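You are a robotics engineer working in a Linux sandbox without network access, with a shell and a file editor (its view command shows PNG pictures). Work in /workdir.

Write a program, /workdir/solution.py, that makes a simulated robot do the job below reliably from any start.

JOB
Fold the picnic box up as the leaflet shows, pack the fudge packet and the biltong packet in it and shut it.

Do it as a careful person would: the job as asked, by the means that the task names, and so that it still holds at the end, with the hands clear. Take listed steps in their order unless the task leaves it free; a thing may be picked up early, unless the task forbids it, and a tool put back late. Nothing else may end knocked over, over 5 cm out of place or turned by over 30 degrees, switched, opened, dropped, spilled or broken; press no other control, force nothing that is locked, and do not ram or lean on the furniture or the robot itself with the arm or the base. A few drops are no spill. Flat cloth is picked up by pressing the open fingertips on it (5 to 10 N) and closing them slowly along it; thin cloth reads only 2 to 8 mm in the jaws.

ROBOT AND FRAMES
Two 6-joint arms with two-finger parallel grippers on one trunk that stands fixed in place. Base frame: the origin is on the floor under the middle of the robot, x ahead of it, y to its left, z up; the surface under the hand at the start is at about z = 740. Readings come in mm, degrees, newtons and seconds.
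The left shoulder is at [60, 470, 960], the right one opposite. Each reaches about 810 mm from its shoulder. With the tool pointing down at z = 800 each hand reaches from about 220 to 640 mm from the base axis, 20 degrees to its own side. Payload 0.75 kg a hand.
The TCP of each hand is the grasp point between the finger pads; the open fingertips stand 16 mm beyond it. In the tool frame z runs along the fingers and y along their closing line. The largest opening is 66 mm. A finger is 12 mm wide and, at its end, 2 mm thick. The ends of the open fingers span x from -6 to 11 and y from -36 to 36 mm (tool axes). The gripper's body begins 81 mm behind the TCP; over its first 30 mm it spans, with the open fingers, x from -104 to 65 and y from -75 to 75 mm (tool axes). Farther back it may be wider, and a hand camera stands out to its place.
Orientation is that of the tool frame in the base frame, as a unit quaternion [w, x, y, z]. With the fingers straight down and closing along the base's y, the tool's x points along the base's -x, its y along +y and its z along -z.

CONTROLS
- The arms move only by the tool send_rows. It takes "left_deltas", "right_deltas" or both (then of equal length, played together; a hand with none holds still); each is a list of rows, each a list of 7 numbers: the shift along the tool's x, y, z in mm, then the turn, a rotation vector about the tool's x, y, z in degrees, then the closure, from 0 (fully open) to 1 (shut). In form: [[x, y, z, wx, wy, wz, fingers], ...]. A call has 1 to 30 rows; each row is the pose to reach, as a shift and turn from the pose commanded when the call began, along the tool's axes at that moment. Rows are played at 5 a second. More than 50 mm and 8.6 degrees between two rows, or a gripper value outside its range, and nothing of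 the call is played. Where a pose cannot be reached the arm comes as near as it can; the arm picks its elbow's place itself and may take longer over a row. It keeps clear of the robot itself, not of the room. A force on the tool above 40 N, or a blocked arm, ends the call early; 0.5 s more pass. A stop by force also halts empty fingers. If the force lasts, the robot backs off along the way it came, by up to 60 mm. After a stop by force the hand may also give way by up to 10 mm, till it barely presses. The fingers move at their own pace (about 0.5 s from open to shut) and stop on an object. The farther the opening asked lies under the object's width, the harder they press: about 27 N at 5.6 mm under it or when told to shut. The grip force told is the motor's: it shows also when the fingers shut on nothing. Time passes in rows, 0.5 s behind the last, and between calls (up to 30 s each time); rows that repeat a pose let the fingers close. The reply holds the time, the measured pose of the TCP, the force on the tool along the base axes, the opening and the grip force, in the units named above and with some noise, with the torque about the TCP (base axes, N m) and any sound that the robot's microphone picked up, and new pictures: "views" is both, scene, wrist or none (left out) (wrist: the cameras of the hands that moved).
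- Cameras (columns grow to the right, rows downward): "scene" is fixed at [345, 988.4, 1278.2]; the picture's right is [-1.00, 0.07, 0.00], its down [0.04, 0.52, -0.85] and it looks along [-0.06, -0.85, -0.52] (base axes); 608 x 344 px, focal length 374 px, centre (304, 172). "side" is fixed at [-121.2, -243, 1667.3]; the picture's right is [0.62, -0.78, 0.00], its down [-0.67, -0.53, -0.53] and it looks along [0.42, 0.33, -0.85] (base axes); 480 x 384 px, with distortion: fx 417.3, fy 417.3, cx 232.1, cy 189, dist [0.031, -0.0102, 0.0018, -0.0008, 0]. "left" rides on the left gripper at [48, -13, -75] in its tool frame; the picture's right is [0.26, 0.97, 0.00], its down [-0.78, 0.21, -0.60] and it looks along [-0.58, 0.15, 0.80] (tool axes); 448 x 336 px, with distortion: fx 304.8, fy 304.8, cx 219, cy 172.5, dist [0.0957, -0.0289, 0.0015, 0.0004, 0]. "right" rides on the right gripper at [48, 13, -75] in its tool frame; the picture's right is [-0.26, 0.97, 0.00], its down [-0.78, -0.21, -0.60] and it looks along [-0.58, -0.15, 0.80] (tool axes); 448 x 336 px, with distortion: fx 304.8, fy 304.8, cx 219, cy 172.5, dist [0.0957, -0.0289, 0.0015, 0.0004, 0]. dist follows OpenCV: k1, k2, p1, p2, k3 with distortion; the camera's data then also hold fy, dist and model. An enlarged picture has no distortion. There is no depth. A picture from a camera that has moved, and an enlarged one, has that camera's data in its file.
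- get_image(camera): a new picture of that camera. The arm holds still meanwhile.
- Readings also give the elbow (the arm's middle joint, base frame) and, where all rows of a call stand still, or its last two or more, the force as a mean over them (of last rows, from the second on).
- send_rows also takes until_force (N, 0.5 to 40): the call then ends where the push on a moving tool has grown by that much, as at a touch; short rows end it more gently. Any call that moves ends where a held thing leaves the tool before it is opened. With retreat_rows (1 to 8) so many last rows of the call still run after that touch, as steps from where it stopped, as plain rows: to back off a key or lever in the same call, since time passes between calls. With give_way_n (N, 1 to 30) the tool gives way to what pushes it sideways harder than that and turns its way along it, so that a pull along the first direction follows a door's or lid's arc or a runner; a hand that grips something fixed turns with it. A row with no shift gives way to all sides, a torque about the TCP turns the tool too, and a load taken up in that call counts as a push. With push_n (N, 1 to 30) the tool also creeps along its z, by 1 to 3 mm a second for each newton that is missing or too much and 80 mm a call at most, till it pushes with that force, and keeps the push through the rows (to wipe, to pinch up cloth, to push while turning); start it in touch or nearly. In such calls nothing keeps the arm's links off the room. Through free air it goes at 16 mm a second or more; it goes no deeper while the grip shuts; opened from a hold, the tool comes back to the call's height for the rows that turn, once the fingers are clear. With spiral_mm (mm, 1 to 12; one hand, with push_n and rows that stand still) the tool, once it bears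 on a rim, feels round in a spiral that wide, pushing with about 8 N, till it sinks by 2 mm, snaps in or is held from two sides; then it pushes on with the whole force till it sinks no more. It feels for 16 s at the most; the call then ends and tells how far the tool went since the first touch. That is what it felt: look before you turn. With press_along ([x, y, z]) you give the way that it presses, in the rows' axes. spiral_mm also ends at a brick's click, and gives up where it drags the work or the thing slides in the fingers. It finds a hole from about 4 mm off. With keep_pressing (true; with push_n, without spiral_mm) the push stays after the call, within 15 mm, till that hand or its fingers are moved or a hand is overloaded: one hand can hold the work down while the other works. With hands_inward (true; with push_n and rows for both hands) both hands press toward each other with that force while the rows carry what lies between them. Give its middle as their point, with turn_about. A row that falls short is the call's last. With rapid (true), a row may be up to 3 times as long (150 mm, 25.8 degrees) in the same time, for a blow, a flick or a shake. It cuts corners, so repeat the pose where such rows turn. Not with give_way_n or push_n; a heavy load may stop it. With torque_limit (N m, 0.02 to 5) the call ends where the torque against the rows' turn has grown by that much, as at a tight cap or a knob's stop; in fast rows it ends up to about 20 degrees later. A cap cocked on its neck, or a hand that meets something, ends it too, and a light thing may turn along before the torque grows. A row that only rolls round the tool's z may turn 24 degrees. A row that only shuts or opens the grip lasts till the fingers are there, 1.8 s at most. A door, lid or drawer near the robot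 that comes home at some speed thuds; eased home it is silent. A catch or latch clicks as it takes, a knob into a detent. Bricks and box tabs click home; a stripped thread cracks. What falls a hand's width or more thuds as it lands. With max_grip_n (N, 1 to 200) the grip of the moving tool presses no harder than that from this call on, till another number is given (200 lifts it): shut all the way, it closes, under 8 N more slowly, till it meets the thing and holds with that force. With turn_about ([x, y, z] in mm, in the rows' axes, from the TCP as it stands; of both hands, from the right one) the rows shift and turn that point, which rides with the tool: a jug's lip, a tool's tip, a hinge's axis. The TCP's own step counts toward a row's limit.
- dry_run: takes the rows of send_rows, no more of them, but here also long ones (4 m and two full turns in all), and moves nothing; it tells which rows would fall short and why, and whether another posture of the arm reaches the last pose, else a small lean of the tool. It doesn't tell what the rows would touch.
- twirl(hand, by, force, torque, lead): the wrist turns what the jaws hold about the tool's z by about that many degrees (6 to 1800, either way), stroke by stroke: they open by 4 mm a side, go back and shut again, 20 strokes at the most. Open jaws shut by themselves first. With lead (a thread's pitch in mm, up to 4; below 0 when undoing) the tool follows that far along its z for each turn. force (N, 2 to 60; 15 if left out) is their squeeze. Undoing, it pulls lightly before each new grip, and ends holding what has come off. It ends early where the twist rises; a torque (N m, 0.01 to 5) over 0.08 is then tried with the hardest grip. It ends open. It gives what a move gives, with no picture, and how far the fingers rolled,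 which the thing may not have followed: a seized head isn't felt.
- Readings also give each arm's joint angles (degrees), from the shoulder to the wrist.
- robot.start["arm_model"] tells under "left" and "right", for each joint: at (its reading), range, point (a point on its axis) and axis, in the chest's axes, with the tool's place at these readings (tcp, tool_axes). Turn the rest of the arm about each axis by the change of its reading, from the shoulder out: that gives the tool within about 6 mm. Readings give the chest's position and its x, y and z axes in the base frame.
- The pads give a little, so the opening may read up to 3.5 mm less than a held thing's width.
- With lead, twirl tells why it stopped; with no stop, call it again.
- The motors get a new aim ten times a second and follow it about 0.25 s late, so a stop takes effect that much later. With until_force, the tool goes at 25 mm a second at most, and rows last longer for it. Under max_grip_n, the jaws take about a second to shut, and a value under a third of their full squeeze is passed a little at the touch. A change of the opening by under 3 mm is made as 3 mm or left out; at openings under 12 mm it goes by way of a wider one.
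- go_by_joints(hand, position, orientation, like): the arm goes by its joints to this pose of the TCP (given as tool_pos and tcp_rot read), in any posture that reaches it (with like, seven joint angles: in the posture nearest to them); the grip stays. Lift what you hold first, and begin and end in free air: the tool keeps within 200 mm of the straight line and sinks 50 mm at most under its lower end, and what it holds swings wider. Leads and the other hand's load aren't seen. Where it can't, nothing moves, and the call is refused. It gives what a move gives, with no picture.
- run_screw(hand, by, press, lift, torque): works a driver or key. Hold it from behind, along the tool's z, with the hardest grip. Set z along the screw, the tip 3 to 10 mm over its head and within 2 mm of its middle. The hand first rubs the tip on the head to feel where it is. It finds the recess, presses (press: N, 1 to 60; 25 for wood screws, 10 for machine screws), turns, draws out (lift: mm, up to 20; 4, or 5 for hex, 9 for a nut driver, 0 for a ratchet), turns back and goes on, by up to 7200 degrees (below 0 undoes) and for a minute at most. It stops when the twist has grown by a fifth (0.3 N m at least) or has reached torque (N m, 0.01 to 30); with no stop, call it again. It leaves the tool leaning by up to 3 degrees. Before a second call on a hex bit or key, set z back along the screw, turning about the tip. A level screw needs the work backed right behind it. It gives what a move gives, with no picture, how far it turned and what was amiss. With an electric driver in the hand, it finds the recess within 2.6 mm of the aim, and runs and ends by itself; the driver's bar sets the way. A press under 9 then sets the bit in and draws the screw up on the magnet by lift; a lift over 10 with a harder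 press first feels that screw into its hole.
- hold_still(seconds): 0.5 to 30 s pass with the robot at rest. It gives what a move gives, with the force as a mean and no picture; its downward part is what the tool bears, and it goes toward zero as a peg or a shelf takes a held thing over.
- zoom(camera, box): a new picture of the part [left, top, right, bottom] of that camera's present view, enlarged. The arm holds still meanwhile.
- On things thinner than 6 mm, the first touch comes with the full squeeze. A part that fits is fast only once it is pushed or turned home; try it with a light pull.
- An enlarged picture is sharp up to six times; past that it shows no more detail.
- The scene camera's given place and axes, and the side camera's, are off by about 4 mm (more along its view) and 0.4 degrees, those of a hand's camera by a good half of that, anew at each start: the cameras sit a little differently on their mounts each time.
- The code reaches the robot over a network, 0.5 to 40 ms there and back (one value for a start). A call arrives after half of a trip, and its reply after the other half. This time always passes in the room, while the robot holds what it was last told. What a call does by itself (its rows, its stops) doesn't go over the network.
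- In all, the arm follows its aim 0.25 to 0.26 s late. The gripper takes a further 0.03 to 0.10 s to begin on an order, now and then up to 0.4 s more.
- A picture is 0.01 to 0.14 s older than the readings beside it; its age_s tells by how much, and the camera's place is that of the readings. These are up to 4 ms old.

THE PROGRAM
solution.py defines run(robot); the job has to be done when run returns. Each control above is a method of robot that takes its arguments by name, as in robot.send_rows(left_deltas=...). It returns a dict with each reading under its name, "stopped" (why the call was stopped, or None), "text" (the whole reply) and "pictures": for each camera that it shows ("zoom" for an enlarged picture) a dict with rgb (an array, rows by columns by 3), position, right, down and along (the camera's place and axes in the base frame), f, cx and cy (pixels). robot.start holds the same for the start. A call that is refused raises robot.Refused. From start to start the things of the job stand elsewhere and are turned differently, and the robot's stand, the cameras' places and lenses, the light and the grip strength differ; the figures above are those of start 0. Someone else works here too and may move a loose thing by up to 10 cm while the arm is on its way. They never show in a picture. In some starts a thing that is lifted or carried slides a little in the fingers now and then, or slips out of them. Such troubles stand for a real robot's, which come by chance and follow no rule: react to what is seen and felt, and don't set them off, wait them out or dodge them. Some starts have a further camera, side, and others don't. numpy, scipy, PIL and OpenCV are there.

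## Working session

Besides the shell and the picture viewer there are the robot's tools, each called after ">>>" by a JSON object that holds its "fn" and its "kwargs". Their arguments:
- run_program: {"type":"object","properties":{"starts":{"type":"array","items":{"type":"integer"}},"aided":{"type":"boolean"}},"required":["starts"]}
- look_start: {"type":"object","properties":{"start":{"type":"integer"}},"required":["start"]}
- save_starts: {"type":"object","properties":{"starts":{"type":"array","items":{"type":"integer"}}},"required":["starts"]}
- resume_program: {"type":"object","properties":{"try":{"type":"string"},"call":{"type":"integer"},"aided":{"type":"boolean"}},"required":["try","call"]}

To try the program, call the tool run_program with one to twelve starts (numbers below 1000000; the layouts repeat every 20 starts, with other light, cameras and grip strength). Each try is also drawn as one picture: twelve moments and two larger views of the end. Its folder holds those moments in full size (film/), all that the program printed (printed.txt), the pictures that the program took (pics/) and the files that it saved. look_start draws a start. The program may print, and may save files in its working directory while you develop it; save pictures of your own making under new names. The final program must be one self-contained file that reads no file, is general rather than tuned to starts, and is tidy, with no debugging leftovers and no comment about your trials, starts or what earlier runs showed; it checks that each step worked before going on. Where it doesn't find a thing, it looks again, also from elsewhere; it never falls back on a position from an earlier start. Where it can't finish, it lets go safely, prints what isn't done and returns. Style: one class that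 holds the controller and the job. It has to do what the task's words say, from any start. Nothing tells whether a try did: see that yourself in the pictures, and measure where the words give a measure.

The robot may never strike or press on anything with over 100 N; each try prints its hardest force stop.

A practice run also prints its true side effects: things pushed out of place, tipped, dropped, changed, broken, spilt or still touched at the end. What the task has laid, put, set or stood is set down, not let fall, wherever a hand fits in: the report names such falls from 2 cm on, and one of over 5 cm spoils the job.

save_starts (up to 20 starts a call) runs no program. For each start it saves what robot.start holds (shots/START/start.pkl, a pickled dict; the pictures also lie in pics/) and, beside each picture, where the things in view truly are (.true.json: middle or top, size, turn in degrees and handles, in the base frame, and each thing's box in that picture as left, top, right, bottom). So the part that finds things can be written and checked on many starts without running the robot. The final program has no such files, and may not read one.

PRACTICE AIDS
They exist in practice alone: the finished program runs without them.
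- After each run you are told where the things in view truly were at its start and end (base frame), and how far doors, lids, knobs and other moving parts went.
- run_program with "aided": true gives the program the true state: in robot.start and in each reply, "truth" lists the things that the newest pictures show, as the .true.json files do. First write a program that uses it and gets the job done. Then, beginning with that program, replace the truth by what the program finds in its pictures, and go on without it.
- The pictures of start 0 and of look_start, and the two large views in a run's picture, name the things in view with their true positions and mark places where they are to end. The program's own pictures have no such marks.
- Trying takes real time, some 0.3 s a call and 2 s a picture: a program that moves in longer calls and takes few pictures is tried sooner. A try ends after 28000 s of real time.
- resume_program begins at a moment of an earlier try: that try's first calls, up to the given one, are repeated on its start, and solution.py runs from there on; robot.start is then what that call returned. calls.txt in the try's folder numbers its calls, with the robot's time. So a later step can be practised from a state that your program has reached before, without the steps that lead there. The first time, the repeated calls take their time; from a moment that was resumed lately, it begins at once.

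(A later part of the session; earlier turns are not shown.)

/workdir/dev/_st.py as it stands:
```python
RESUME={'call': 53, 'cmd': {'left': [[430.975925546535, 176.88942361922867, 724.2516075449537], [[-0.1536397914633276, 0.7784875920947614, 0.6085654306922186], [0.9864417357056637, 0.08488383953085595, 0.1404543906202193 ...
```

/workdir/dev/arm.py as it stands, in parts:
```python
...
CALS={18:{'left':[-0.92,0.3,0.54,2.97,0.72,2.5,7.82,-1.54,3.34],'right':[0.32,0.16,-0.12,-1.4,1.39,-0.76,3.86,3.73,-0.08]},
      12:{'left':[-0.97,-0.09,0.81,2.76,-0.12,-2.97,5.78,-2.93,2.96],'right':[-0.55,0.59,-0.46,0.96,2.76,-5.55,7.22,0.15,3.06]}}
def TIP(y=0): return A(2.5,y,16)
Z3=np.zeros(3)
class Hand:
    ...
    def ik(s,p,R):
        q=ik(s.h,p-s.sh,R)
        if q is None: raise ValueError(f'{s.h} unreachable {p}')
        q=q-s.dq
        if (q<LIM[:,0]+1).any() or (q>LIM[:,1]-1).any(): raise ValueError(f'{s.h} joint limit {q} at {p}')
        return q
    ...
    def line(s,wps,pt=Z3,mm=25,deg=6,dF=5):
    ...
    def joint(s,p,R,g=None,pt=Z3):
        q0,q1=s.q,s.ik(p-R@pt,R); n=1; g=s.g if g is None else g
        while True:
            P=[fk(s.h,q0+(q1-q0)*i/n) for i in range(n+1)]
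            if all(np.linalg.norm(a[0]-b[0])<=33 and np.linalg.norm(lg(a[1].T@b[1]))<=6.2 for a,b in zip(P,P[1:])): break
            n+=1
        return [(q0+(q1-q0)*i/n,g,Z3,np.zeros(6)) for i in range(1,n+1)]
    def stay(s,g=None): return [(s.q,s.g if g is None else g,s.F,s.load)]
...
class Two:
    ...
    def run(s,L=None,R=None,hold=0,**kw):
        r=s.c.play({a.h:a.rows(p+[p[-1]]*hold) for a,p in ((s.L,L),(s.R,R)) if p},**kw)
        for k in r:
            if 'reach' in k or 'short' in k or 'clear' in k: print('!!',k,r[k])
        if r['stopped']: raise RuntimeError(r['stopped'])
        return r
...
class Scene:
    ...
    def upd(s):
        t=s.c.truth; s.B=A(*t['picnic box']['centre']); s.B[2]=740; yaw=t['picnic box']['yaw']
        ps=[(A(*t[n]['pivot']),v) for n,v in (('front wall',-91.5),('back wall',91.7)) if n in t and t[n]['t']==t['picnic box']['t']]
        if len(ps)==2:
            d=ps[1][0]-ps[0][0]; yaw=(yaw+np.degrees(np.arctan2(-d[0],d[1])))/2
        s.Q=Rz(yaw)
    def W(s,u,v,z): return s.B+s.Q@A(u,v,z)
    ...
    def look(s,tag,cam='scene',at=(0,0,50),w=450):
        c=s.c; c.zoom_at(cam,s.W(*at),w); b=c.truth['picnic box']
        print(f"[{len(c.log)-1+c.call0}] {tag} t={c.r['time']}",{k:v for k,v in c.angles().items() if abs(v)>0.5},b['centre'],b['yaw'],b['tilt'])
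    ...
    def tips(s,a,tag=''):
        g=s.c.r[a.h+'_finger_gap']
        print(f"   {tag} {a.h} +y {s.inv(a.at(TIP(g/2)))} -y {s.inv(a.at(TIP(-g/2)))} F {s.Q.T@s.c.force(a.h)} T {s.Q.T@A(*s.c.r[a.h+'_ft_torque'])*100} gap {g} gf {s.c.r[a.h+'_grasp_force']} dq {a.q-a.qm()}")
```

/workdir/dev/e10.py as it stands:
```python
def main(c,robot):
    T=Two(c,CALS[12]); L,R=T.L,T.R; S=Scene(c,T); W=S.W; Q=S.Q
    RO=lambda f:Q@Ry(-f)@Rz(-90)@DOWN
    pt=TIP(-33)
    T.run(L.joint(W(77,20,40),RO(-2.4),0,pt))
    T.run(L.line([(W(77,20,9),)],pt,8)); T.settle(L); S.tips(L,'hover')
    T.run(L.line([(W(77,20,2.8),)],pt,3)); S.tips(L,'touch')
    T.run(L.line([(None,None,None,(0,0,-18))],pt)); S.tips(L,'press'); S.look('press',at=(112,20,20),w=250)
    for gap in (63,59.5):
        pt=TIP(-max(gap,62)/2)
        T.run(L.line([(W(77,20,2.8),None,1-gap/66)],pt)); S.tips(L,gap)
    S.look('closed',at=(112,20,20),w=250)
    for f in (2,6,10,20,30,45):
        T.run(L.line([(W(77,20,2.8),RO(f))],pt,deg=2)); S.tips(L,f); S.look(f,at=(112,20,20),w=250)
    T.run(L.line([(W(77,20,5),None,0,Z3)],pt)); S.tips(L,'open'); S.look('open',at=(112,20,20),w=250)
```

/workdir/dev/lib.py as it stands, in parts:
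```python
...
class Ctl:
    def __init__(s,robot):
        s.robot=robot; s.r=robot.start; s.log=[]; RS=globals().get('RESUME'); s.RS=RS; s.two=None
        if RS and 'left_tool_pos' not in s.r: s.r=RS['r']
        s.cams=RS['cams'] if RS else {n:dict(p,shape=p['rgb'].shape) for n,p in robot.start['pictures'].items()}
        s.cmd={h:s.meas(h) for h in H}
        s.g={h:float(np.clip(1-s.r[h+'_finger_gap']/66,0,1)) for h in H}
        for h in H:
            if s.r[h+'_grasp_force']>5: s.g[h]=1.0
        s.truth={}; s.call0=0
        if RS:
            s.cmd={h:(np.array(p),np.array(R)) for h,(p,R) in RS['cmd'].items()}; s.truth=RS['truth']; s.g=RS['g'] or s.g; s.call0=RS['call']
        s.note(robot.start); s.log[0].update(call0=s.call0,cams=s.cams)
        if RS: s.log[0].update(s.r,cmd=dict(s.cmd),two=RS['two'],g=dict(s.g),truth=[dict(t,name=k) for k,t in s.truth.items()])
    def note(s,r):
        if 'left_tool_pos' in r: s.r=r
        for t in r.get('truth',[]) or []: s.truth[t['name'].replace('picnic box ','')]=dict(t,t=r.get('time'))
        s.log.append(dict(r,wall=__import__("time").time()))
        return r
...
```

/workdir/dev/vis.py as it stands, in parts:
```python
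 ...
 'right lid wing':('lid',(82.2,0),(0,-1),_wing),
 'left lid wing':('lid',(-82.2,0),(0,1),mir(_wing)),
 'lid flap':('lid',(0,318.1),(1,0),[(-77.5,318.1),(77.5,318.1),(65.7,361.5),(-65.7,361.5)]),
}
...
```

View /workdir/dev/m.png

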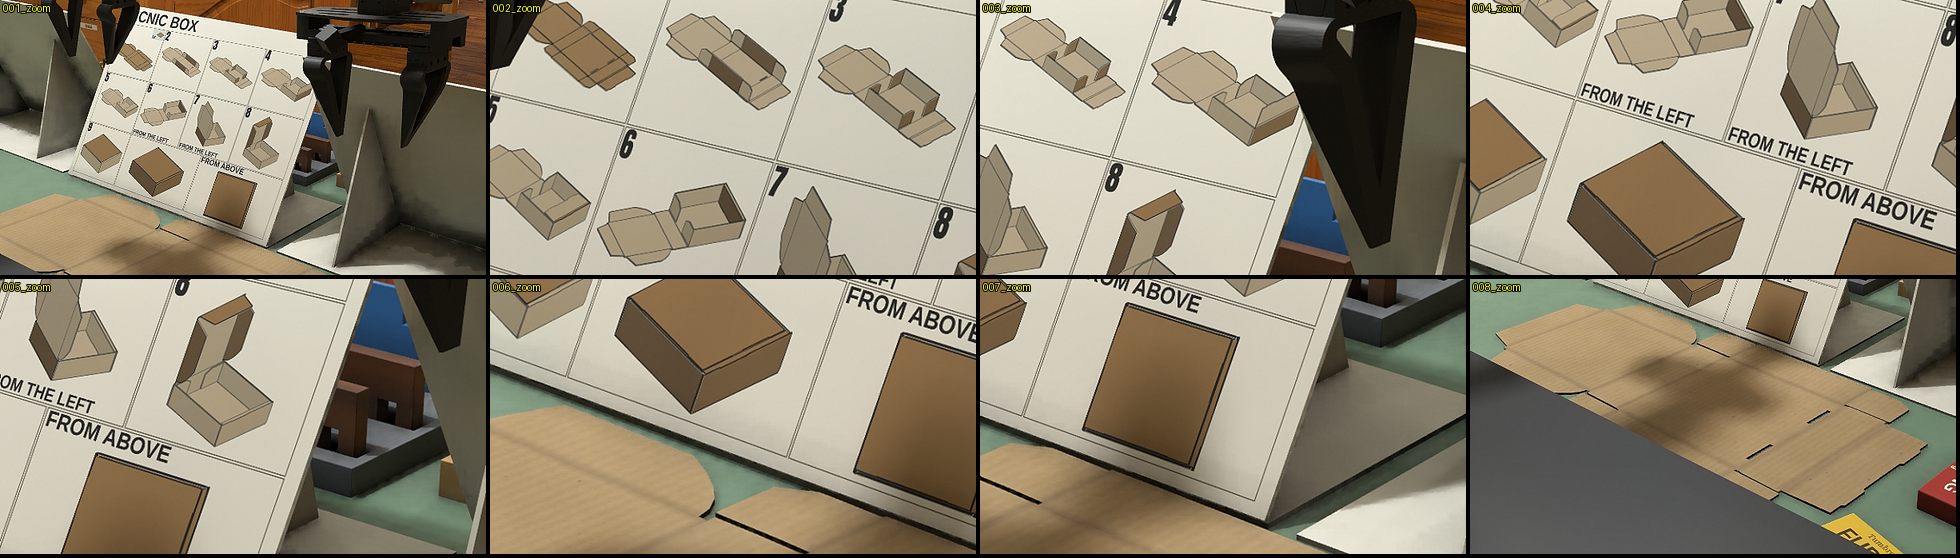

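```bash
cd /workdir; cat > dev/sim.py <<'EOF'
# local replica of robot + box, for design only
import mujoco, numpy as np, math, cv2, json, os
_G={}
for _f in ('lib','kin','vis'): exec(open(f'/workdir/dev/{_f}.py').read(),_G)
A,rv,lg,Rx,Ry,Rz,DOWN,R2q,fk,ik,SH,SG,PAN,TH,LIM,H=[_G[k] for k in 'A rv lg Rx Ry Rz DOWN R2q fk ik SH SG PAN TH LIM H'.split()]
KP=A(60,265,227,60,45,10.4); FR=A(.3,.68,.3,.1,.2,.3)*math.pi/180*KP; DAMP=A(7,24,20,6.8,6.3,1.2); ARM=A(.1,.395,.383,.14,.02,.05)
CREASE={'right side':176,'left side':176,'right back ear':48,'left back ear':48,'right front ear':48,'left front ear':48,'front wall':176,'wall top':168,'inner wall':167,
        'back wall':173,'lid':164,'right lid wing':160,'left lid wing':160,'lid flap':155}
def s3(v,k=1e-3): return ' '.join(f'{x*k:.6g}' for x in np.ravel(v))
def layout(start):
    T={}
    for c in ('scene','side','left','right'):
        f=f'/workdir/shots/{start}/pics/000_{c}.true.json'
        if os.path.exists(f):
            d=json.load(open(f))
            for t in (d if isinstance(d,list) else d['things']): T[t['name']]=t
    return T
class Refused(Exception): pass
class Sim:
    Refused=Refused
    def __init__(s,start=12,box=None,k=.004,share=.54,mu_f=1.,mu_t=.6,mu_c=.5,ang=None,err=None,seed=0,pk=.08,dt=.002,rest=None):
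        T=layout(start); s.rng=np.random.default_rng(seed); s.share=share; s.err=err or {h:np.zeros(9) for h in H}
        b=T['picnic box']; bx,by,yaw=box or (*b['centre'][:2],b['yaw'])
        lx=next((t['centre'][0] for n,t in T.items() if 'leaflet' in n),674); s.lx=lx
        meshes=[]; act=[]; eq=[]; W=[]
        def finger(sg):
            P=[(x,y*sg,z) for z,x0,x1,y1 in ((16,-2.5,7.5,2),(6,-5.5,10.5,4),(-39,-18,23,18),(-75,-20,25,28)) for x in (x0,x1) for y in (0,y1)]
            return P
        for sg in (1,-1): meshes.append(f'<mesh name="f{sg}" vertex="{s3(finger(sg))}"/>')
        for h in H:
            ax=('0 0 1','0 1 0','0 1 0','0 0 1','0 1 0','0 0 1'); pos=(SH[h]+s.err[h][6:9],(0,0,0),(60,0,300),(0,0,200),(0,0,100),(0,0,70))
            x=''; c=2 if h=='left' else 4; col=f'contype="{c}" conaffinity="{7-c}" rgba=".25 .25 .3 1"'
            geo=('',f'<geom name="{h} upper" type="capsule" fromto="0 0 0 0 0 .3" size=".035" {col}/>',f'<geom name="{h} fore" type="capsule" fromto="0 0 0 0 0 .2" size=".032" {col}/>',
                 f'<geom name="{h} fore2" type="box" pos="0 0 .06" size=".022 .04 .055" {col}/>',f'<geom name="{h} wrist" type="box" pos="0 0 .03" size=".03 .035 .04" {col}/>','')
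            for i in range(6):
                x+=f'<body name="{h}{i}" pos="{s3(pos[i])}" gravcomp="1"><inertial pos="0 0 .05" mass="{(.8,.8,.35,.35,.15,.5)[i]}" diaginertia=".002 .002 .001"/><joint name="{h}{i}" axis="{ax[i]}" damping="{DAMP[i]}" armature="{ARM[i]}" frictionloss="{FR[i]}" solreffriction=".005 1" solimpfriction=".99 .999 .001"/>'+geo[i]
                act.append(f'<position joint="{h}{i}" kp="{KP[i]}"/>')
            x+=f'<body name="{h}" pos="0 0 .13" gravcomp="1"><geom name="{h} rail" type="box" pos="{s3((5,0,-96))}" size="{s3((35,62,15))}" mass=".01" {col}/><geom name="{h} mount" type="box" pos="{s3((-62,0,-100))}" size="{s3((42,24,19))}" mass=".01" {col}/><geom name="{h} cam" type="box" pos="{s3((50,-13 if h=="left" else 13,-88))}" size="{s3((15,12,14))}" mass=".01" {col}/>'
            for sg in (1,-1):
                x+=f'<body name="{h}f{sg}" gravcomp="1"><joint name="{h}f{sg}" type="slide" axis="0 {sg} 0" armature=".25" damping="40"/><geom name="{h} finger{sg}" type="mesh" mesh="f{sg}" mass=".05" priority="2" friction="{mu_f} .005 .0001" {col.replace(".25 .25 .3",".35 .35 .5" if sg>0 else ".5 .3 .3")}/></body>'
            act.append(f'<position joint="{h}f1" kp="19200" forcerange="-54 54"/>'); eq.append(f'<joint joint1="{h}f1" joint2="{h}f-1" solref=".004 1" solimp=".99 .999 .001"/>')
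            W.append(x+'</body>'*7)
        def panel(n,o0):
            par,p,a,poly=PAN[n]; o=A(*p,0); poly=np.array(poly,float)
            if n=='inner wall': poly=poly[[0,9,10,11]]
            V=[(u-o[0],v-o[1],z) for u,v in poly for z in (-TH/2,TH/2)]; meshes.append(f'<mesh name="{n}" vertex="{s3(V)}"/>')
            col='.8 .6 .35' if n in('base','lid','wall top') else '.85 .5 .3' if 'ear' in n or 'wing' in n else '.75 .65 .3' if 'side' in n or 'flap' in n or 'inner' in n else '.7 .55 .4'
            g=f'<geom name="{n}" type="mesh" mesh="{n}" density="180" friction="{mu_c} .005 .0001" rgba="{col} 1"/>'
            kids=''.join(panel(m,o) for m in PAN if PAN[m][0]==n)
            if par is None: return f'<body name="base" pos="{s3((bx,by,741.4))}" quat="{s3(R2q(Rz(yaw)),1)}"><freejoint name="base"/>{g}{kids}</body>'
            kk=k*CREASE[n]/176*180/math.pi
            return f'<body name="{n}" pos="{s3(o-o0)}"><joint name="{n}" axis="{a[0]} {a[1]} 0" stiffness="{kk}" damping="{kk*.03}" armature="2e-5" frictionloss="{kk*.01}"/>{g}{kids}</body>'
        W.append(panel('base',A(0,0,0)))
        for n,col in (('fudge packet','.9 .8 .1'),('biltong packet','.7 .1 .1')):
            t=T.get(n) or {'centre':[300 if 'fudge' in n else 420,-300,751],'yaw':0,'size':[110,45,22] if 'fudge' in n else [120,50,22]}
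            W.append(f'<body name="{n}" pos="{s3(t["centre"])}" quat="{s3(R2q(Rz(t["yaw"])),1)}"><freejoint name="{n}"/><geom name="{n}" type="box" size="{s3(t["size"],5e-4)}" mass="{pk}" friction=".5 .005 .0001" rgba="{col} 1"/></body>')
        meshes.append('<mesh name="l1" vertex="%s"/><mesh name="l2" vertex="%s"/>'%(s3([(x,y,z) for x,z in((-96,0),(96,0),(-5,265)) for y in(-210,210)]),s3([(x,y,z) for x,z in((-96,0),(96,0),(5,265),(-96,3)) for y in(-210,210)])))
        xml=f'''<mujoco><compiler angle="radian"/><option timestep="{dt}" integrator="implicitfast" cone="elliptic" impratio="10"><flag multiccd="enable"/></option>
<default><geom solref=".005 1" solimp=".97 .995 .001" condim="3" contype="1" conaffinity="7"/></default><asset>{"".join(meshes)}</asset><worldbody>
<geom name="table" type="plane" pos=".5 0 .74" size=".4 .8 .02" priority="1" friction="{mu_t} .005 .0001" rgba=".4 .6 .45 1"/>
<geom name="shelf" type="box" pos="0 0 .8115" size=".165 .6 .0215" rgba=".15 .15 .15 1" group="3"/>
<geom name="leaflet1" type="mesh" mesh="l1" pos="{s3((lx,330,740))}" rgba=".9 .9 .85 1" group="3"/><geom name="leaflet2" type="mesh" mesh="l2" pos="{s3((lx,-126,740))}" rgba=".9 .9 .85 1" group="3"/>
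{"".join(W)}</worldbody><equality>{"".join(eq)}{"".join(f'<joint name="lock{i}" joint1="{n}" polycoef="1.5708 0 0 0 0" active="false"/>' for i,n in enumerate(("front wall","wall top","inner wall")))}</equality><actuator>{"".join(act)}</actuator></mujoco>'''
        s.m=m=mujoco.MjModel.from_xml_string(xml); s.d=d=mujoco.MjData(m)
        s.qa={h:[m.joint(f'{h}{i}').qposadr[0] for i in range(6)] for h in H}; s.fa={h:[m.joint(f'{h}f{g}').qposadr[0] for g in (1,-1)] for h in H}
        s.names=list(CREASE); s.ca=np.array([m.joint(n).qposadr[0] for n in s.names]); s.acc=np.zeros(14); s.cmd={}; s.gcmd={h:0. for h in H}; s.gnow=dict(s.gcmd); s.maxgrip={h:27. for h in H}
        for i,h in enumerate(H):
            s.cmd[h]=(A(455,334,1013) if h=='left' else A(338,-99,974),DOWN); q=np.radians(ik(h,*s.cmd[h])); d.qpos[s.qa[h]]=q+np.radians(s.err[h][:6]); d.ctrl[7*i:7*i+6]=d.qpos[s.qa[h]]; d.qpos[s.fa[h]]=.033; d.ctrl[7*i+6]=.033
        for n,a in (ang or {}).items():
            j=s.names.index(n); d.qpos[s.ca[j]]=m.qpos_spring[s.ca[j]]=math.radians(a); s.acc[j]=abs(a)
        for n,a in (rest or {}).items():
            j=s.names.index(n); m.qpos_spring[s.ca[j]]=math.radians(a); s.acc[j]=abs(a)
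        s.locked=False; s.hits={}; s.film=[]; s.amax=np.zeros(14); s.peak=0; s.calls=0; s.cams={}; s.watch=None
        s.advance(.3); s.start=s.reply(); s.start['pictures']={}
    def qread(s,h): return np.degrees(s.d.qpos[s.qa[h]])-s.err[h][:6]
    def wrench(s,h):
        i=H.index(h); J=fk(h,s.qread(h),True)[2].copy(); J[:3]/=1000
        return -np.linalg.lstsq(J.T,s.d.actuator_force[7*i:7*i+6]-DAMP*s.d.qvel[[s.m.joint(f'{h}{j}').dofadr[0] for j in range(6)]],rcond=1e-2)[0]
    def advance(s,T):
        m,d=s.m,s.d
        for _ in range(round(T/.02)):
            for i,h in enumerate(H):
                s.gnow[h]+=np.clip(s.gcmd[h]-s.gnow[h],-.04,.04); d.ctrl[7*i+6]=.033*(1-s.gnow[h])-(.0028 if s.gnow[h]>.999 else 0)*0
                m.actuator_forcerange[7*i+6]=(-2*s.maxgrip[h],54)
            mujoco.mj_step(m,d,round(.02/m.opt.timestep))
            a=np.degrees(d.qpos[s.ca]); e=a-np.degrees(m.qpos_spring[s.ca]); over=np.maximum(0,np.abs(e)-9.5-s.acc*(1-s.share)/s.share)*s.share
            m.qpos_spring[s.ca]+=np.radians(np.sign(e)*over); s.acc+=over; s.amax=np.maximum(s.amax,a)
            if not s.locked and abs(a[6]+a[7]+a[8]-270)<2.5 and abs(a[6]-90)<3 and abs(a[7]-90)<20: s.locked=True; d.eq_active[2:5]=1
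            if round(d.time/.02)%5==0: s.contacts()
    def contacts(s):
        m,d=s.m,s.d; f=np.zeros(6); tot={}
        for i in range(d.ncon):
            a,b=sorted(m.geom(g).name for g in d.contact.geom[i])
            mujoco.mj_contactForce(m,d,i,f); tot[a,b]=tot.get((a,b),0)+f[0]
        for k,v in tot.items():
            if v>.05: s.hits[k]=max(s.hits.get(k,0),round(v,1))
        s.now=tot
    def ang(s): return dict(zip(s.names,np.degrees(s.d.qpos[s.ca]).round(1).tolist()))
    def rests(s): return dict(zip(s.names,np.degrees(s.m.qpos_spring[s.ca]).round(1).tolist()))
    def truth(s):
        d=s.d; out=[]
        for n in ('base','fudge packet','biltong packet'):
            R=d.body(n).xmat.reshape(3,3)
            out.append({'name':'picnic box' if n=='base' else n,'centre':(d.body(n).xpos*1000).round(1).tolist(),'yaw':round(math.degrees(math.atan2(R[1,0],R[0,0])),1),'tilt':round(math.degrees(math.acos(min(1,R[2,2])))),'R':R.copy()})
        for n,a in s.ang().items(): out.append({'name':'picnic box '+n,'now':a,'pivot':(d.body(n).xpos*1000).round(1).tolist()})
        return out
    def reply(s,stopped=None):
        r={'time':round(s.d.time,2),'stopped':stopped,'text':'','pictures':{},'truth':s.truth()}; s.calls+=1
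        for i,h in enumerate(H):
            q=s.qread(h); p,R=fk(h,q); w=s.wrench(h)
            r.update({h+'_tool_pos':p.round(1).tolist(),h+'_tcp_rot':R2q(R),h+'_force':w[:3].round(1).tolist(),h+'_ft_torque':w[3:].round(2).tolist(),
                      h+'_finger_gap':round(max(0,s.d.qpos[s.fa[h]].sum()*1000),1),h+'_grasp_force':round(max(0,-s.d.actuator_force[7*i+6]/2),1)})
        return r
    def hold_still(s,seconds): s.advance(seconds); return s.reply()
    def get_image(s,camera): s.calls+=1; return {'pictures':{camera:None},'truth':s.truth(),'time':round(s.d.time,2)}
    def zoom(s,camera,box): return s.get_image('zoom')
    def send_rows(s,left_deltas=None,right_deltas=None,views=None,max_grip_n=None):
        rows={h:np.array(r,float) for h,r in zip(H,(left_deltas,right_deltas)) if r is not None}; n=len(next(iter(rows.values()))); P={}
        if n>30: raise Refused('rows')
        for h,r in rows.items():
            if max_grip_n: s.maxgrip[h]=min(27,max_grip_n)
            p0,R0=s.cmd[h]; P[h]=[(p0,R0,s.gcmd[h])]+[(p0+R0@x[:3],R0@rv(x[3:6]),x[6]) for x in r]
            for a,b in zip(P[h],P[h][1:]):
                if np.linalg.norm(a[0]-b[0])>50 or np.linalg.norm(lg(a[1].T@b[1]))>8.6 or not 0<=b[2]<=1: raise Refused(f'row too long {h} {b[0]-a[0]} {lg(a[1].T@b[1])}')
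        stop=None
        for k in range(n):
            for f in (.5,1):
                for h in P:
                    a,b=P[h][k],P[h][k+1]; s.cmd[h]=(a[0]+(b[0]-a[0])*f,a[1]@rv(lg(a[1].T@b[1])*f)); s.gcmd[h]=b[2]; q=ik(h,*s.cmd[h]); i=H.index(h)
                    if q is None: raise Refused('unreachable')
                    old=np.degrees(s.d.ctrl[7*i:7*i+6])-s.err[h][:6]
                    alt=q*A(1,1,1,1,-1,1)+A(0,0,0,180,0,180); q,alt=[(x+180)%360-180 for x in (q,alt)]
                    if np.abs(alt-old).sum()<np.abs(q-old).sum(): q=alt
                    if np.abs(q-old).max()>40 or (q<LIM[:,0]-1).any() or (q>LIM[:,1]+1).any(): raise Refused(f'joint jump/limit {h} {q} {old}')
                    s.d.ctrl[7*i:7*i+6]=np.radians(q+s.err[h][:6])
                s.advance(.1)
                F=max(np.linalg.norm(s.wrench(h)[:3]) for h in H); s.peak=max(s.peak,F)
                if F>40: stop=f'force {F:.0f}'; break
            if s.watch: s.watch()
            if stop: break
        if stop:
            for h in P: s.cmd[h]=fk(h,s.qread(h)); i=H.index(h); s.d.ctrl[7*i:7*i+6]=s.d.qpos[s.qa[h]]
        s.advance(.5); return s.reply(stop)
    def render(s,at,az=200,el=30,width=400,size=(400,300),allg=False,tag=''):
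        w,h=size; D=1.2; al=-(Rz(az)@A(math.cos(math.radians(el)),0,math.sin(math.radians(el)))); ri=np.cross(al,A(0,0,1)); ri/=np.linalg.norm(ri); dn=np.cross(al,ri)
        f=w*D/(width/1000); X,Y=np.meshgrid((np.arange(w)-w/2)/f,(np.arange(h)-h/2)/f); V=(al+X[...,None]*ri+Y[...,None]*dn).reshape(-1,3); V/=np.linalg.norm(V,axis=1)[:,None]
        gid=np.zeros(w*h,np.int32); dist=np.zeros(w*h); N=np.zeros(w*h*3)
        mujoco.mj_multiRay(s.m,s.d,np.asarray(at)/1000-al*D,V.ravel(),np.array([1,1,1,allg,0,0],np.uint8),1,-1,gid,dist,N,w*h,10)
        N=N.reshape(-1,3); L=A(.3,.5,.8); img=s.m.geom_rgba[gid,:3]*(.62+.25*(N@L)+.25*np.abs(N@al))[:,None]; img[gid<0]=1
        img=(img.reshape(h,w,3).clip(0,1)*255).astype(np.uint8); g=gid.reshape(h,w); img[1:,1:][(g[1:,1:]!=g[:-1,1:])|(g[1:,1:]!=g[1:,:-1])]//=2
        cv2.putText(img,tag,(3,14),0,.45,(0,0,160),1,cv2.LINE_AA); return img
    def snap(s,tag='',at=None,**kw): s.film.append(s.render(s.d.body('base').xpos*1000+A(0,0,50) if at is None else at,tag=tag,**kw))
    def save(s,cols=4,f='/workdir/dev/m.png'):
        if not s.film: return
        F=s.film+[np.zeros_like(s.film[0])]*(-len(s.film)%cols)
        cv2.imwrite(f,np.vstack([np.hstack(F[i:i+cols]) for i in range(0,len(F),cols)])[...,::-1])
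EOF
cat > dev/t.py <<'EOF'
import sys,time; sys.path.insert(0,'/workdir/dev')
from sim import *
for f in ('lib','kin','vis','arm'): exec(open(f'/workdir/dev/{f}.py').read())
t0=time.time(); rb=Sim(12); c=Ctl(rb); CALS[12]={h:[0]*9 for h in H}
Ctl.zoom_at=lambda s,cam,P,w:(s.note(rb.get_image('x')),rb.snap(at=P,az=100,el=15,width=w))
exec(open('/workdir/dev/e10.py').read())
try: main(c,rb)
finally:
    print(time.time()-t0,rb.d.time,rb.hits); rb.save()
EOF
python3 dev/t.py 2>&1 | cut -c1-220
```

```text
   hover left +y [142.6  19.3   6.7] -y [76.7 19.3  9.4] F [-13.7  13.7   5.5] T [-274.4 -299.7   17. ] gap 66.0 gf 0.0 dq [0.1 0.  0.  0.  0.  0. ]
   touch left +y [142.6  19.2   0.5] -y [76.7 19.3  3.2] F [-12.7  12.7   6.3] T [-231.8 -255.2   15. ] gap 66.0 gf 0.0 dq [ 0.1  0.   0.   0.   0.  -0. ]
   press left +y [142.6  19.2   0.1] -y [76.8 19.4  2.7] F [-0.6  0.9 23.7] T [ 5.4 45.7  6. ] gap 65.9 gf 0 dq [ 0.1 -0.   0.  -0.2  0.   0. ]
[6] press t=8.0 {} [375.0, 124.0, 741.4] 8.0 0
   63 left +y [140.4  19.2   0.2] -y [77.4 19.4  2.6] F [ 14.4 -13.3  12.6] T [282.5 350.1 -11. ] gap 63.0 gf 0.1 dq [ 0.1 -0.   0.1 -0.2  0.1 -0.1]
   59.5 left +y [140.   19.3   0.3] -y [78.1 19.4  2.5] F [ 14.  -12.9  11.4] T [268.1 326.9 -10. ] gap 61.9 gf 11.7 dq [ 0.  -0.  -0.  -0.2  0.3  0. ]
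[9] closed t=9.4 {'right side': 0.6} [375.6, 124.1, 741.4] 8.0 0
   2 left +y [139.9  19.6   5. ] -y [79.3 19.5  2.6] F [ 14.2 -13.2  11. ] T [258.5 330.2   4. ] gap 60.7 gf 5.8 dq [-0.1 -0.   0.  -0.1  0.3  0. ]
[11] 2 t=10.5 {'right side': 5.7} [375.6, 124.1, 741.4] 8.0 0
   6 left +y [139.4  19.8   9.3] -y [79.8 19.8  2.7] F [ 13.4 -12.8  10.9] T [249.8 304.2  20. ] gap 60.0 gf 2.6 dq [-0.1 -0.   0.  -0.1  0.4 -0. ]
[13] 6 t=11.6 {'right side': 10.2} [375.5, 124.1, 741.4] 8.0 0
   10 left +y [138.7  19.9  13.5] -y [79.9 19.9  2.8] F [ 12.8 -12.5  10.8] T [242.2 279.   36. ] gap 59.7 gf 0.8 dq [-0.1 -0.   0.  -0.1  0.3 -0. ]
[15] 10 t=12.5 {'right side': 14.6} [375.4, 124.1, 741.4] 8.1 0
   20 left +y [135.   20.2  23.4] -y [79.7 20.1  3.2] F [ 10.9 -11.8  10.5] T [226.8 205.4  75. ] gap 58.8 gf 0 dq [-0.1 -0.   0.  -0.1  0.2  0. ]
[17] 20 t=14.2 {'right side': 7.2} [375.4, 124.2, 741.4] 8.1 0
   30 left +y [130.   20.4  32.8] -y [79.3 20.4  3.5] F [  8.5 -10.1  10.5] T [184.6 120.5  97. ] gap 58.6 gf 0 dq [-0.1  0.  -0.  -0.1  0.2 -0. ]
[19] 30 t=15.7 {'right side': 7.2} [375.3, 124.2, 741.4] 8.1 0
   45 left +y [120.   20.6  45.1] -y [78.8 20.5  4. ] F [ 0.7  0.9 25.3] T [ -6.4 162.5 -18. ] gap 58.2 gf 0 dq [-0.1  0.  -0.   0.   0.1  0. ]
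[21] 45 t=17.8 {'right side': 7.1} [375.3, 124.2, 741.4] 8.1 0
   open left +y [123.3  19.   52.2] -y [76.9 19.   5.3] F [ 2.7 -3.  -8.2] T [ 30.6 -98.2  39. ] gap 66.0 gf 0 dq [ 0.   0.   0.2 -0.2 -0.2  0. ]
[23] open t=19.1 {'right side': 7.0} [375.0, 124.2, 741.4] 8.0 0
2.707117795944214 19.100000000000293 {('base', 'table'): np.float64(8.8), ('right side', 'table'): np.float64(3.9), ('back wall', 'table'): np.float64(4.8), ('lid', 'table'): np.float64(0.1), ('right lid wing', 'table'):
```

```bash
cd /workdir; sed -i 's/,rcond=1e-2)\[0\]/,rcond=1e-4)[0]/' dev/sim.py
cat > dev/loc <<'EOF'
#!/usr/bin/env python3
# loc 'Sim args' files... : run main() on the local replica
import sys,time,traceback; sys.path.insert(0,'/workdir/dev')
from sim import *
for f in ('lib','kin','vis','arm'): exec(open(f'/workdir/dev/{f}.py').read())
t0=time.time(); rb=eval(f'Sim({sys.argv[1]})'); c=Ctl(rb); LOCAL=True; VIEW=dict(az=100,el=20)
for k in range(20): CALS[k]={h:[0]*9 for h in H}
Ctl.zoom_at=lambda s,cam,P,w:(s.note(rb.get_image('x')),rb.snap(str(len(s.log)-1),at=P,width=w,**VIEW))
for f in sys.argv[2:]: exec(open(f).read())
try: main(c,rb)
except Exception: traceback.print_exc(limit=-3)
finally:
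    print(f'{time.time()-t0:.1f}s real, {rb.d.time:.0f}s sim, peak {rb.peak:.0f}',{'|'.join(k):float(v) for k,v in rb.hits.items() if any(w in k[0]+k[1] for w in ('rail','mount','cam','wrist','fore','upper','shelf','leaflet')) or ('finger' in k[0] and 'finger' in k[1] and k[0][0]!=k[1][0]) or ('packet' in k[0]+k[1] and 'table' not in k)}); rb.save()
EOF
chmod +x dev/loc
cat > dev/e13.py <<'EOF'
def main(c,robot):
    st=18 if abs(c.truth['picnic box']['centre'][1]-75)<9 else 12
    T=Two(c,CALS[st]); L,R=T.L,T.R; S=Scene(c,T); W=S.W; Q=S.Q
    t=TIP(); RR=Q@Rx(35)@DOWN; o=TIP(33); RL=Q@Ry(4)@Rz(-90)@DOWN
    T.run(L.joint(W(146,45,40),RL,0,o),R.joint(W(0,-45,50),RR,1,t))
    T.run(L.line([(W(146,45,6),)],o,10),R.line([(W(0,-45,3),)],t,8)); T.run(R=R.line([(None,None,None,(0,0,-25))],t))
    T.run(L.line([(W(146,45,0),),(None,None,None,(0,0,-4))],o,3)); S.tips(L,'touch')
    T.run(L.line([(W(139.7,45,0),),(None,None,None,Q@A(-8,0,-3))],o,3,dF=3)); S.tips(L,'edge')
    lk=lambda g,at=(90,20,30):(S.tips(L,g),S.look(g,at=at,w=260))
    def arc(a,r,H,V=0,hp=(86.5,45),n=(1,0)):
        b=math.radians(a); n=A(*n,0); return (W(*hp,1.4)+Q@(n*(r*math.cos(b)+1.4*math.sin(b))+A(0,0,r*math.sin(b)-1.4*math.cos(b))),None,None,Q@(-H*n+A(0,0,V)))
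    T.run(L.line([arc(a,53.2,8) for a in (3,6,10,15,20)],o)); lk(20)
    T.run(L.line([arc(a,53.2,7) for a in (28,36,45)],o)); lk(45)
    T.run(L.line([arc(a,r,5) for a,r in ((55,50),(65,46),(75,42),(90,40),(105,40),(120,40))]+[arc(132,40,4,-4)],o)); lk(132)
    T.run(L.line([(W(75,45,40),None,None,Z3),(W(135,45,40),)],o,12)); lk('released')
    T.run(L.line([(W(135,45,110),)],o),R.line([(W(0,-45,3),None,None,Z3),(W(0,-45,30),)],t,10)); S.upd(); W=S.W; Q=S.Q
    # flap
    o=TIP(33); RL=Q@Rx(-4)@DOWN; hp=(0,318.1); n=(0,1)
    T.run(L.joint(W(0,368,60),RL,0,o),R.line([(W(0,40,30),Q@Rx(40)@DOWN)],t))
    T.run(L.line([(W(0,368,6),)],o,10),R.line([(W(0,40,3),)],t,8)); T.run(R=R.line([(None,None,None,(0,0,-25))],t))
    T.run(L.line([(W(0,368,0),),(None,None,None,(0,0,-4))],o,3)); S.tips(L,'touch')
    T.run(L.line([(W(0,361.5,0),),(None,None,None,Q@A(0,-8,-3))],o,3,dF=3)); S.tips(L,'edge')
    f=lambda a,r,H,V=0:arc(a,r,H,V,hp,n); at=(0,290,20)
    T.run(L.line([f(a,43.4,8) for a in (3,6,10,15,20)],o)); lk(20,at)
    T.run(L.line([f(a,43.4,8) for a in (28,36,45)],o)); lk(45,at)
    T.run(L.line([f(a,r,6) for a,r in ((55,40),(65,36),(75,33),(90,32),(105,32),(120,32))]+[f(135,32,5,-5)],o)); lk(135,at)
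    T.run(L.line([f(150,32,3,-8),f(165,32,2,-10),f(177,32,0,-12)],o)); lk(177,at)
    T.run(L.line([(None,None,None,(0,0,-24))],o)); lk('hard',at)
    T.run(L.line([f(170,32,0,0),f(140,32,0),f(110,32,0),f(80,32,0),(W(0,355,30),)],o,12)); lk('released',at)
EOF
dev/loc 18 dev/e13.py | cut -c1-200
```

```text
   touch left +y [144.8  44.7   0.1] -y [79.1 44.8  4.8] F [-1.9  2.1  9.2] T [-20.9 -54.    7. ] gap 65.9 gf 0 dq [ 0.1  0.1 -0.2  0.   0.   0. ]
   edge left +y [141.7  45.6   0.1] -y [75.  45.6  4.6] F [15.6 -5.5  3. ] T [104.6 103.7 -18. ] gap 66.8 gf 3.9 dq [-0.1  0.  -0.  -0.   0.2 -0.2]
   20 left +y [135.6  45.2  20.1] -y [69.  45.2 25. ] F [ 21.7 -12.   -4.1] T [254.  279.1 -23. ] gap 66.7 gf 3.3 dq [ 0.1  0.3 -0.2  0.  -0.4  0.1]
[7] 20 t=11.3 {'right side': 22.9, 'left side': 0.6} [362.7, 75.0, 741.3] 3.0 0
   45 left +y [121.3  44.8  39.8] -y [55.  44.8 44.9] F [ 18.7 -11.2  -2.9] T [252.1 262.2 -19. ] gap 66.5 gf 2.2 dq [ 0.3  0.3 -0.2  0.  -0.6  0.3]
[9] 45 t=12.4 {'right side': 49.8, 'left side': 0.7} [362.6, 74.9, 741.3] 3.0 0
   132 left +y [59.2 43.9 35.3] -y [-6.8 43.7 40.2] F [11.  -7.4  7.4] T [180.  166.8 -17. ] gap 66.2 gf 1.0 dq [ 0.2  0.3  0.1  0.2 -0.5  0.2]
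[11] 132 t=14.3 {'right side': 129.8, 'left side': 0.9} [362.5, 74.9, 741.3] 3.0 0
   released left +y [135.7  45.1  41.4] -y [69.9 45.1 45.8] F [-16.2  14.1   4. ] T [-296.9 -333.9   26. ] gap 66.0 gf 0 dq [-0.1  0.2 -0.1 -0.   0.1 -0. ]
[13] released t=16.2 {'right side': 64.8, 'left side': 0.9} [362.5, 74.9, 741.3] 3.1 0
   touch left +y [ -0.8 368.3   0.1] -y [ -0.8 302.5   4.7] F [-1.  -1.  14.2] T [81.2  0.6  5. ] gap 65.9 gf 0 dq [-0.   0.1 -0.2  0.   0.   0. ]
   edge left +y [ -0.7 361.2   0.3] -y [ -0.6 294.5   5. ] F [-3.3  9.5 -0.1] T [ -9.9 -53.5  -1. ] gap 66.8 gf 3.8 dq [ 0.2  0.2 -0.2  0.1  0.1  0.1]
   20 left +y [ -0.2 359.7  15.7] -y [ -0.3 293.   20.4] F [  1.5   8.7 -10.8] T [-43.6  27.4 -10. ] gap 66.8 gf 4.0 dq [ 0.   0.2 -0.1 -0.  -0.  -0. ]
[21] 20 t=29.5 {'right side': 64.8, 'left side': 0.9, 'lid': 6.1, 'lid flap': -10.5} [362.5, 74.6, 741.3] 3.0 0
   45 left +y [  0.2 355.4  32.2] -y [  0.2 288.5  36.6] F [ 1.7 12.1 -8.4] T [-40.7  44.3 -19. ] gap 67.0 gf 5.0 dq [-0.8  0.3 -0.2 -0.4 -0.3 -0.5]
[23] 45 t=30.6 {'right side': 64.8, 'left side': 0.9, 'lid': 13.1, 'lid flap': -22.4} [362.6, 74.4, 741.3] 3.0 0
STOPPED force 41
7.0s real, 32s sim, peak 41 {'left mount|right rail': 11.3}Traceback (most recent call last):
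  File "/workdir/dev/loc", line 10, in <module>
    try: main(c,rb)
         ~~~~^^^^^^
  File "<string>", line 26, in main
  File "<string>", line 61, in run
RuntimeError: force 41
```

View /workdir/dev/m.png

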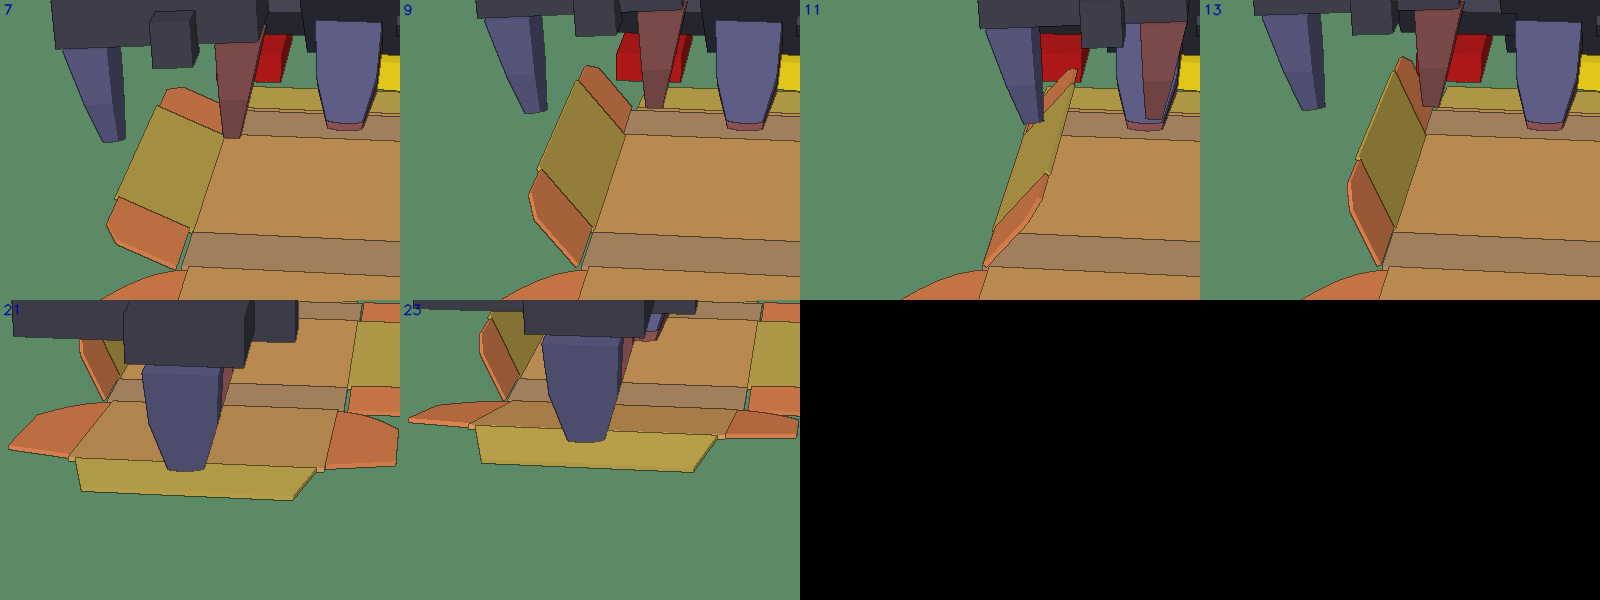

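```bash
cd /workdir; python3 - <<'EOF'
s=open('dev/e13.py').read()
s=s[:s.index('    # flap')]+'''    # flap
    i=TIP(-30); RO=lambda f:Q@Rx(f)@DOWN; hp=(0,318.1); n=(0,1); at=(0,290,20)
    T.run(L.joint(W(0,307,60),RO(-2.4),.09,i),R.line([(W(0,40,30),Q@Rx(40)@DOWN)],t))
    T.run(L.line([(W(0,307,6),)],i,10),R.line([(W(0,40,3),)],t,8)); T.run(L.line([(W(0,307,2.8),),(None,None,None,(0,0,-20))],i,3),R=R.line([(None,None,None,(0,0,-25))],t))
    S.tips(L,'press'); T.run(L.stay(1)*8,max_grip_n=9); S.tips(L,'shut'); i=TIP(-c.r['left_finger_gap']/2)
    for f in (10,20,35):
        T.run(L.line([(W(0,309,2.8),RO(f))],i,deg=2.5)); lk(f,at)
    o=TIP(33); T.run(L.line([(W(0,309,5),None,0,Z3)],i),max_grip_n=200); lk('open',at); a0=c.truth['lid flap']['now']
    T.run(L.line([(W(0,366,40),RO(-2)),(W(0,366,6),)],o,12))
    f=lambda a,r,H,V=0:arc(a,r,H,V,hp,n)
    T.run(L.line([(W(0,360,6),None,None,Q@A(0,-7,0))],o,3)); lk('edge',at)
    T.run(L.line([f(a,r,7,-1) for a,r in ((20,43),(30,42),(42,40),(55,38),(65,36),(75,33),(90,32),(105,32),(120,32))]+[f(135,32,5,-5)],o)); lk(135,at)
    T.run(L.line([f(150,32,3,-8),f(165,32,2,-10),f(177,32,0,-12)],o)); lk(177,at)
    T.run(L.line([(None,None,None,(0,0,-20))],o)); lk('hard',at)
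    T.run(L.line([f(170,32,0,0),f(140,32,0),f(110,32,0),f(80,32,0),(W(0,355,30),)],o,12)); lk('released',at)
    # reverse: open it again by stages with the inner finger
    i=TIP(-33)
    T.run(L.line([(W(0,355,70),),(W(0,365,70),),(W(0,365,30),)],o,20))
    for a in (60,30,10):
        T.run(L.line([f(b,30,-3) for b in range(110,a-1,-10)],i,10)); lk(f'rev {a}',at)
        T.run(L.line([f(b,30,0) for b in range(a+10,131,20)],i,12)); lk('released',at)
'''
open('dev/e13.py','w').write(s)
EOF
dev/loc 18 dev/e13.py 2>&1 | cut -c1-200 | tail -n +11
```

```text
   press left +y [ -1.  367.4   0.1] -y [ -1.  307.3   2.6] F [-1.1 -1.  28.6] T [-35.5  -9.1   6. ] gap 60.1 gf 0.1 dq [-0.   0.  -0.2 -0.   0.1 -0. ]
   shut left +y [ -0.8 361.4   0.1] -y [ -0.9 310.    2.3] F [-1.3 -1.5 27.9] T [-61.  -17.7   6. ] gap 51.4 gf 9.0 dq [ 0.3  0.  -0.2  0.1  0.3  0. ]
   10 left +y [ -0.7 360.1  11.5] -y [ -0.7 311.4   2.8] F [-9.1  5.7 28.1] T [-199.8 -176.5  -39. ] gap 49.5 gf 9.0 dq [-0.2  0.1 -0.2 -0.1  0.  -0.1]
[20] 10 t=28.8 {'right side': 64.8, 'left side': 0.8, 'lid flap': 14.9} [362.5, 75.0, 741.3] 3.0 0
   20 left +y [ -0.6 357.5  19.1] -y [ -0.6 313.8   3.1] F [-8.2  7.2 26.5] T [-222.2 -165.3  -69. ] gap 46.5 gf 9.0 dq [-0.3 -0.  -0.2 -0.2  0.1 -0.1]
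[22] 20 t=30.1 {'right side': 64.8, 'left side': 0.7, 'lid flap': 25.1} [362.5, 75.0, 741.3] 3.0 0
   35 left +y [ -0.6 352.7  27. ] -y [ -0.5 320.2   4.1] F [-6.6 10.  23.2] T [-234.  -123.6  -99. ] gap 39.8 gf 9.0 dq [-0.9 -0.3 -0.4 -0.3  0.3 -0.2]
[24] 35 t=32.0 {'right side': 64.8, 'left side': 0.7, 'lid flap': 36.2} [362.5, 74.9, 741.3] 3.0 0
   open left +y [ -0.6 363.3  42.6] -y [ -0.5 310.2   3.9] F [ 1.1  2.3 -6.5] T [126.2  19.2  16. ] gap 65.7 gf 0 dq [-0.6  0.3 -0.2 -0.4 -1.1 -0.1]
[26] open t=33.3 {'right side': 64.8, 'left side': 0.7, 'lid flap': 15.3} [362.5, 74.9, 741.3] 3.0 0
   edge left +y [  1.  359.6   7. ] -y [  1.  293.    9.6] F [-10.2  10.9  11.7] T [ -84.6 -194.7   -1. ] gap 66.7 gf 3.5 dq [ 0.   0.3 -0.1  0.2  0.3 -0.1]
[29] edge t=36.7 {'right side': 64.8, 'left side': 0.7, 'lid flap': 16.2} [362.5, 74.8, 741.3] 3.0 0
   135 left +y [  1.5 295.   26.3] -y [  1.2 228.7  28.9] F [-8.4 10.  14.8] T [ -96.1 -148.    -4. ] gap 66.4 gf 2.2 dq [ 0.2  0.2  0.   0.   0.3 -0.2]
[31] 135 t=39.2 {'right side': 64.8, 'left side': 0.8, 'lid flap': 134.3} [362.5, 74.6, 741.3] 3.0 0
   177 left +y [  1.3 285.3   4.6] -y [  1.2 219.4   7.2] F [-6.3  2.3 19.3] T [ -38.2 -114.1   -2. ] gap 65.9 gf 0 dq [ 0.   0.1 -0.   0.   0.4 -0. ]
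[33] 177 t=40.3 {'right side': 64.8, 'left side': 0.8, 'lid flap': 176.1} [362.5, 74.6, 741.3] 3.0 0
   hard left +y [  0.9 285.6   2.8] -y [  0.8 219.8   5.2] F [ 1.  -1.7 22.2] T [66.3  4.4 -5. ] gap 65.8 gf 0 dq [ 0.  -0.2 -0.1  0.   0.8 -0. ]
[35] hard t=41.2 {'right side': 64.8, 'left side': 0.8, 'lid flap': 179.5} [362.5, 74.6, 741.3] 3.0 0
   released left +y [  0.2 354.9  30.7] -y [  0.2 289.   33.1] F [10.6 -4.3 -9. ] T [110.1 221.4  -2. ] gap 66.0 gf 0.0 dq [ 0.   0.2 -0.1 -0.   0.1 -0. ]
[37] released t=44.3 {'right side': 64.8, 'left side': 0.8, 'lid flap': 91.8} [362.5, 74.6, 741.3] 3.0 0
   rev 60 left +y [  0.2 399.3  25.2] -y [  0.  332.9  27.6] F [-2.3 -4.7 11.9] T [ 42.5 -28.3   7. ] gap 66.4 gf 1.9 dq [ 0.2  0.2 -0.1  0.1  0.1  0. ]
[40] rev 60 t=47.7 {'right side': 64.8, 'left side': 0.7, 'back wall': 1.9, 'lid': -2.5, 'lid flap': 58.5} [362.5, 74.8, 741.3] 3.0 0
   released left +y [  0.1 365.6  23.7] -y [  0.2 299.7  26.1] F [-10.    3.8  10.5] T [ -75.9 -182.2    1. ] gap 66.0 gf 0 dq [ 0.   0.2 -0.1  0.1  0.1  0. ]
[42] released t=49.0 {'right side': 64.8, 'left side': 0.7, 'lid flap': 91.8} [362.5, 74.8, 741.3] 3.0 0
   rev 30 left +y [  0.9 409.4  15.4] -y [  0.8 343.   17.8] F [-2.6 -4.8 17.4] T [34.5 -9.9  5. ] gap 66.4 gf 2.0 dq [ 0.2  0.5 -0.   0.2 -0.2 -0.1]
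[44] rev 30 t=51.5 {'right side': 64.8, 'left side': 0.8, 'back wall': 3.9, 'lid': -5.2, 'lid flap': 32.6} [362.5, 74.9, 741.3] 3.0 0
   released left +y [  0.2 370.3  26.5] -y [  0.2 304.3  28.9] F [-10.1   3.6  10.4] T [ -88.9 -182.5    1. ] gap 66.0 gf 0 dq [-0.   0.2 -0.1  0.   0.1  0. ]
[46] released t=53.0 {'right side': 64.8, 'left side': 0.7, 'lid flap': 91.8} [362.5, 75.0, 741.3] 3.0 0
   rev 10 left +y [  1.2 413.6   6.2] -y [  1.  347.4   8.6] F [-2.6 -3.9 20.4] T [30.2  2.4  3. ] gap 66.3 gf 1.5 dq [ 0.   0.7  0.   0.1 -0.4 -0.2]
[48] rev 10 t=55.7 {'right side': 64.8, 'left side': 0.8, 'back wall': 5.2, 'lid': -6.8, 'lid flap': 13.7} [362.4, 75.2, 741.3] 3.0 0
   released left +y [  0.2 370.3  26.5] -y [  0.2 304.3  28.9] F [-10.1   3.6  10.4] T [ -88.9 -182.5    1. ] gap 66.0 gf 0 dq [-0.   0.2 -0.1  0.   0.1  0. ]
[50] released t=57.4 {'right side': 64.8, 'left side': 0.7, 'lid flap': 91.8} [362.4, 75.2, 741.3] 2.9 0
12.0s real, 57s sim, peak 32 {'left mount|right rail': 11.3}
```

```bash
cd /workdir; sed -i 's/,45,/,62,/g; s/hp=(86.5,45)/hp=(86.5,62)/; s/W(0,-45/W(0,-55/g; s/for a in (28,36,45)/for a in (28,36,45)/' dev/e13.py; grep -n "62\|-55" dev/e13.py | cut -c1-150 | head -20; dev/loc 18 dev/e13.py 2>&1 | tail -1; dev/mk dev/arm.py dev/e13.py
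```

```text
5:    T.run(L.joint(W(146,62,40),RL,0,o),R.joint(W(0,-55,50),RR,1,t))
6:    T.run(L.line([(W(146,62,6),)],o,10),R.line([(W(0,-55,3),)],t,8)); T.run(R=R.line([(None,None,None,(0,0,-25))],t))
7:    T.run(L.line([(W(146,62,0),),(None,None,None,(0,0,-4))],o,3)); S.tips(L,'touch')
8:    T.run(L.line([(W(139.7,62,0),),(None,None,None,Q@A(-8,0,-3))],o,3,dF=3)); S.tips(L,'edge')
10:    def arc(a,r,H,V=0,hp=(86.5,62),n=(1,0)):
15:    T.run(L.line([(W(75,62,40),None,None,Z3),(W(135,62,40),)],o,12)); lk('released')
16:    T.run(L.line([(W(135,62,110),)],o),R.line([(W(0,-55,3),None,None,Z3),(W(0,-55,30),)],t,10)); S.upd(); W=S.W; Q=S.Q
9.3s real, 58s sim, peak 31 {}
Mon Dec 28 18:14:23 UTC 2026
```

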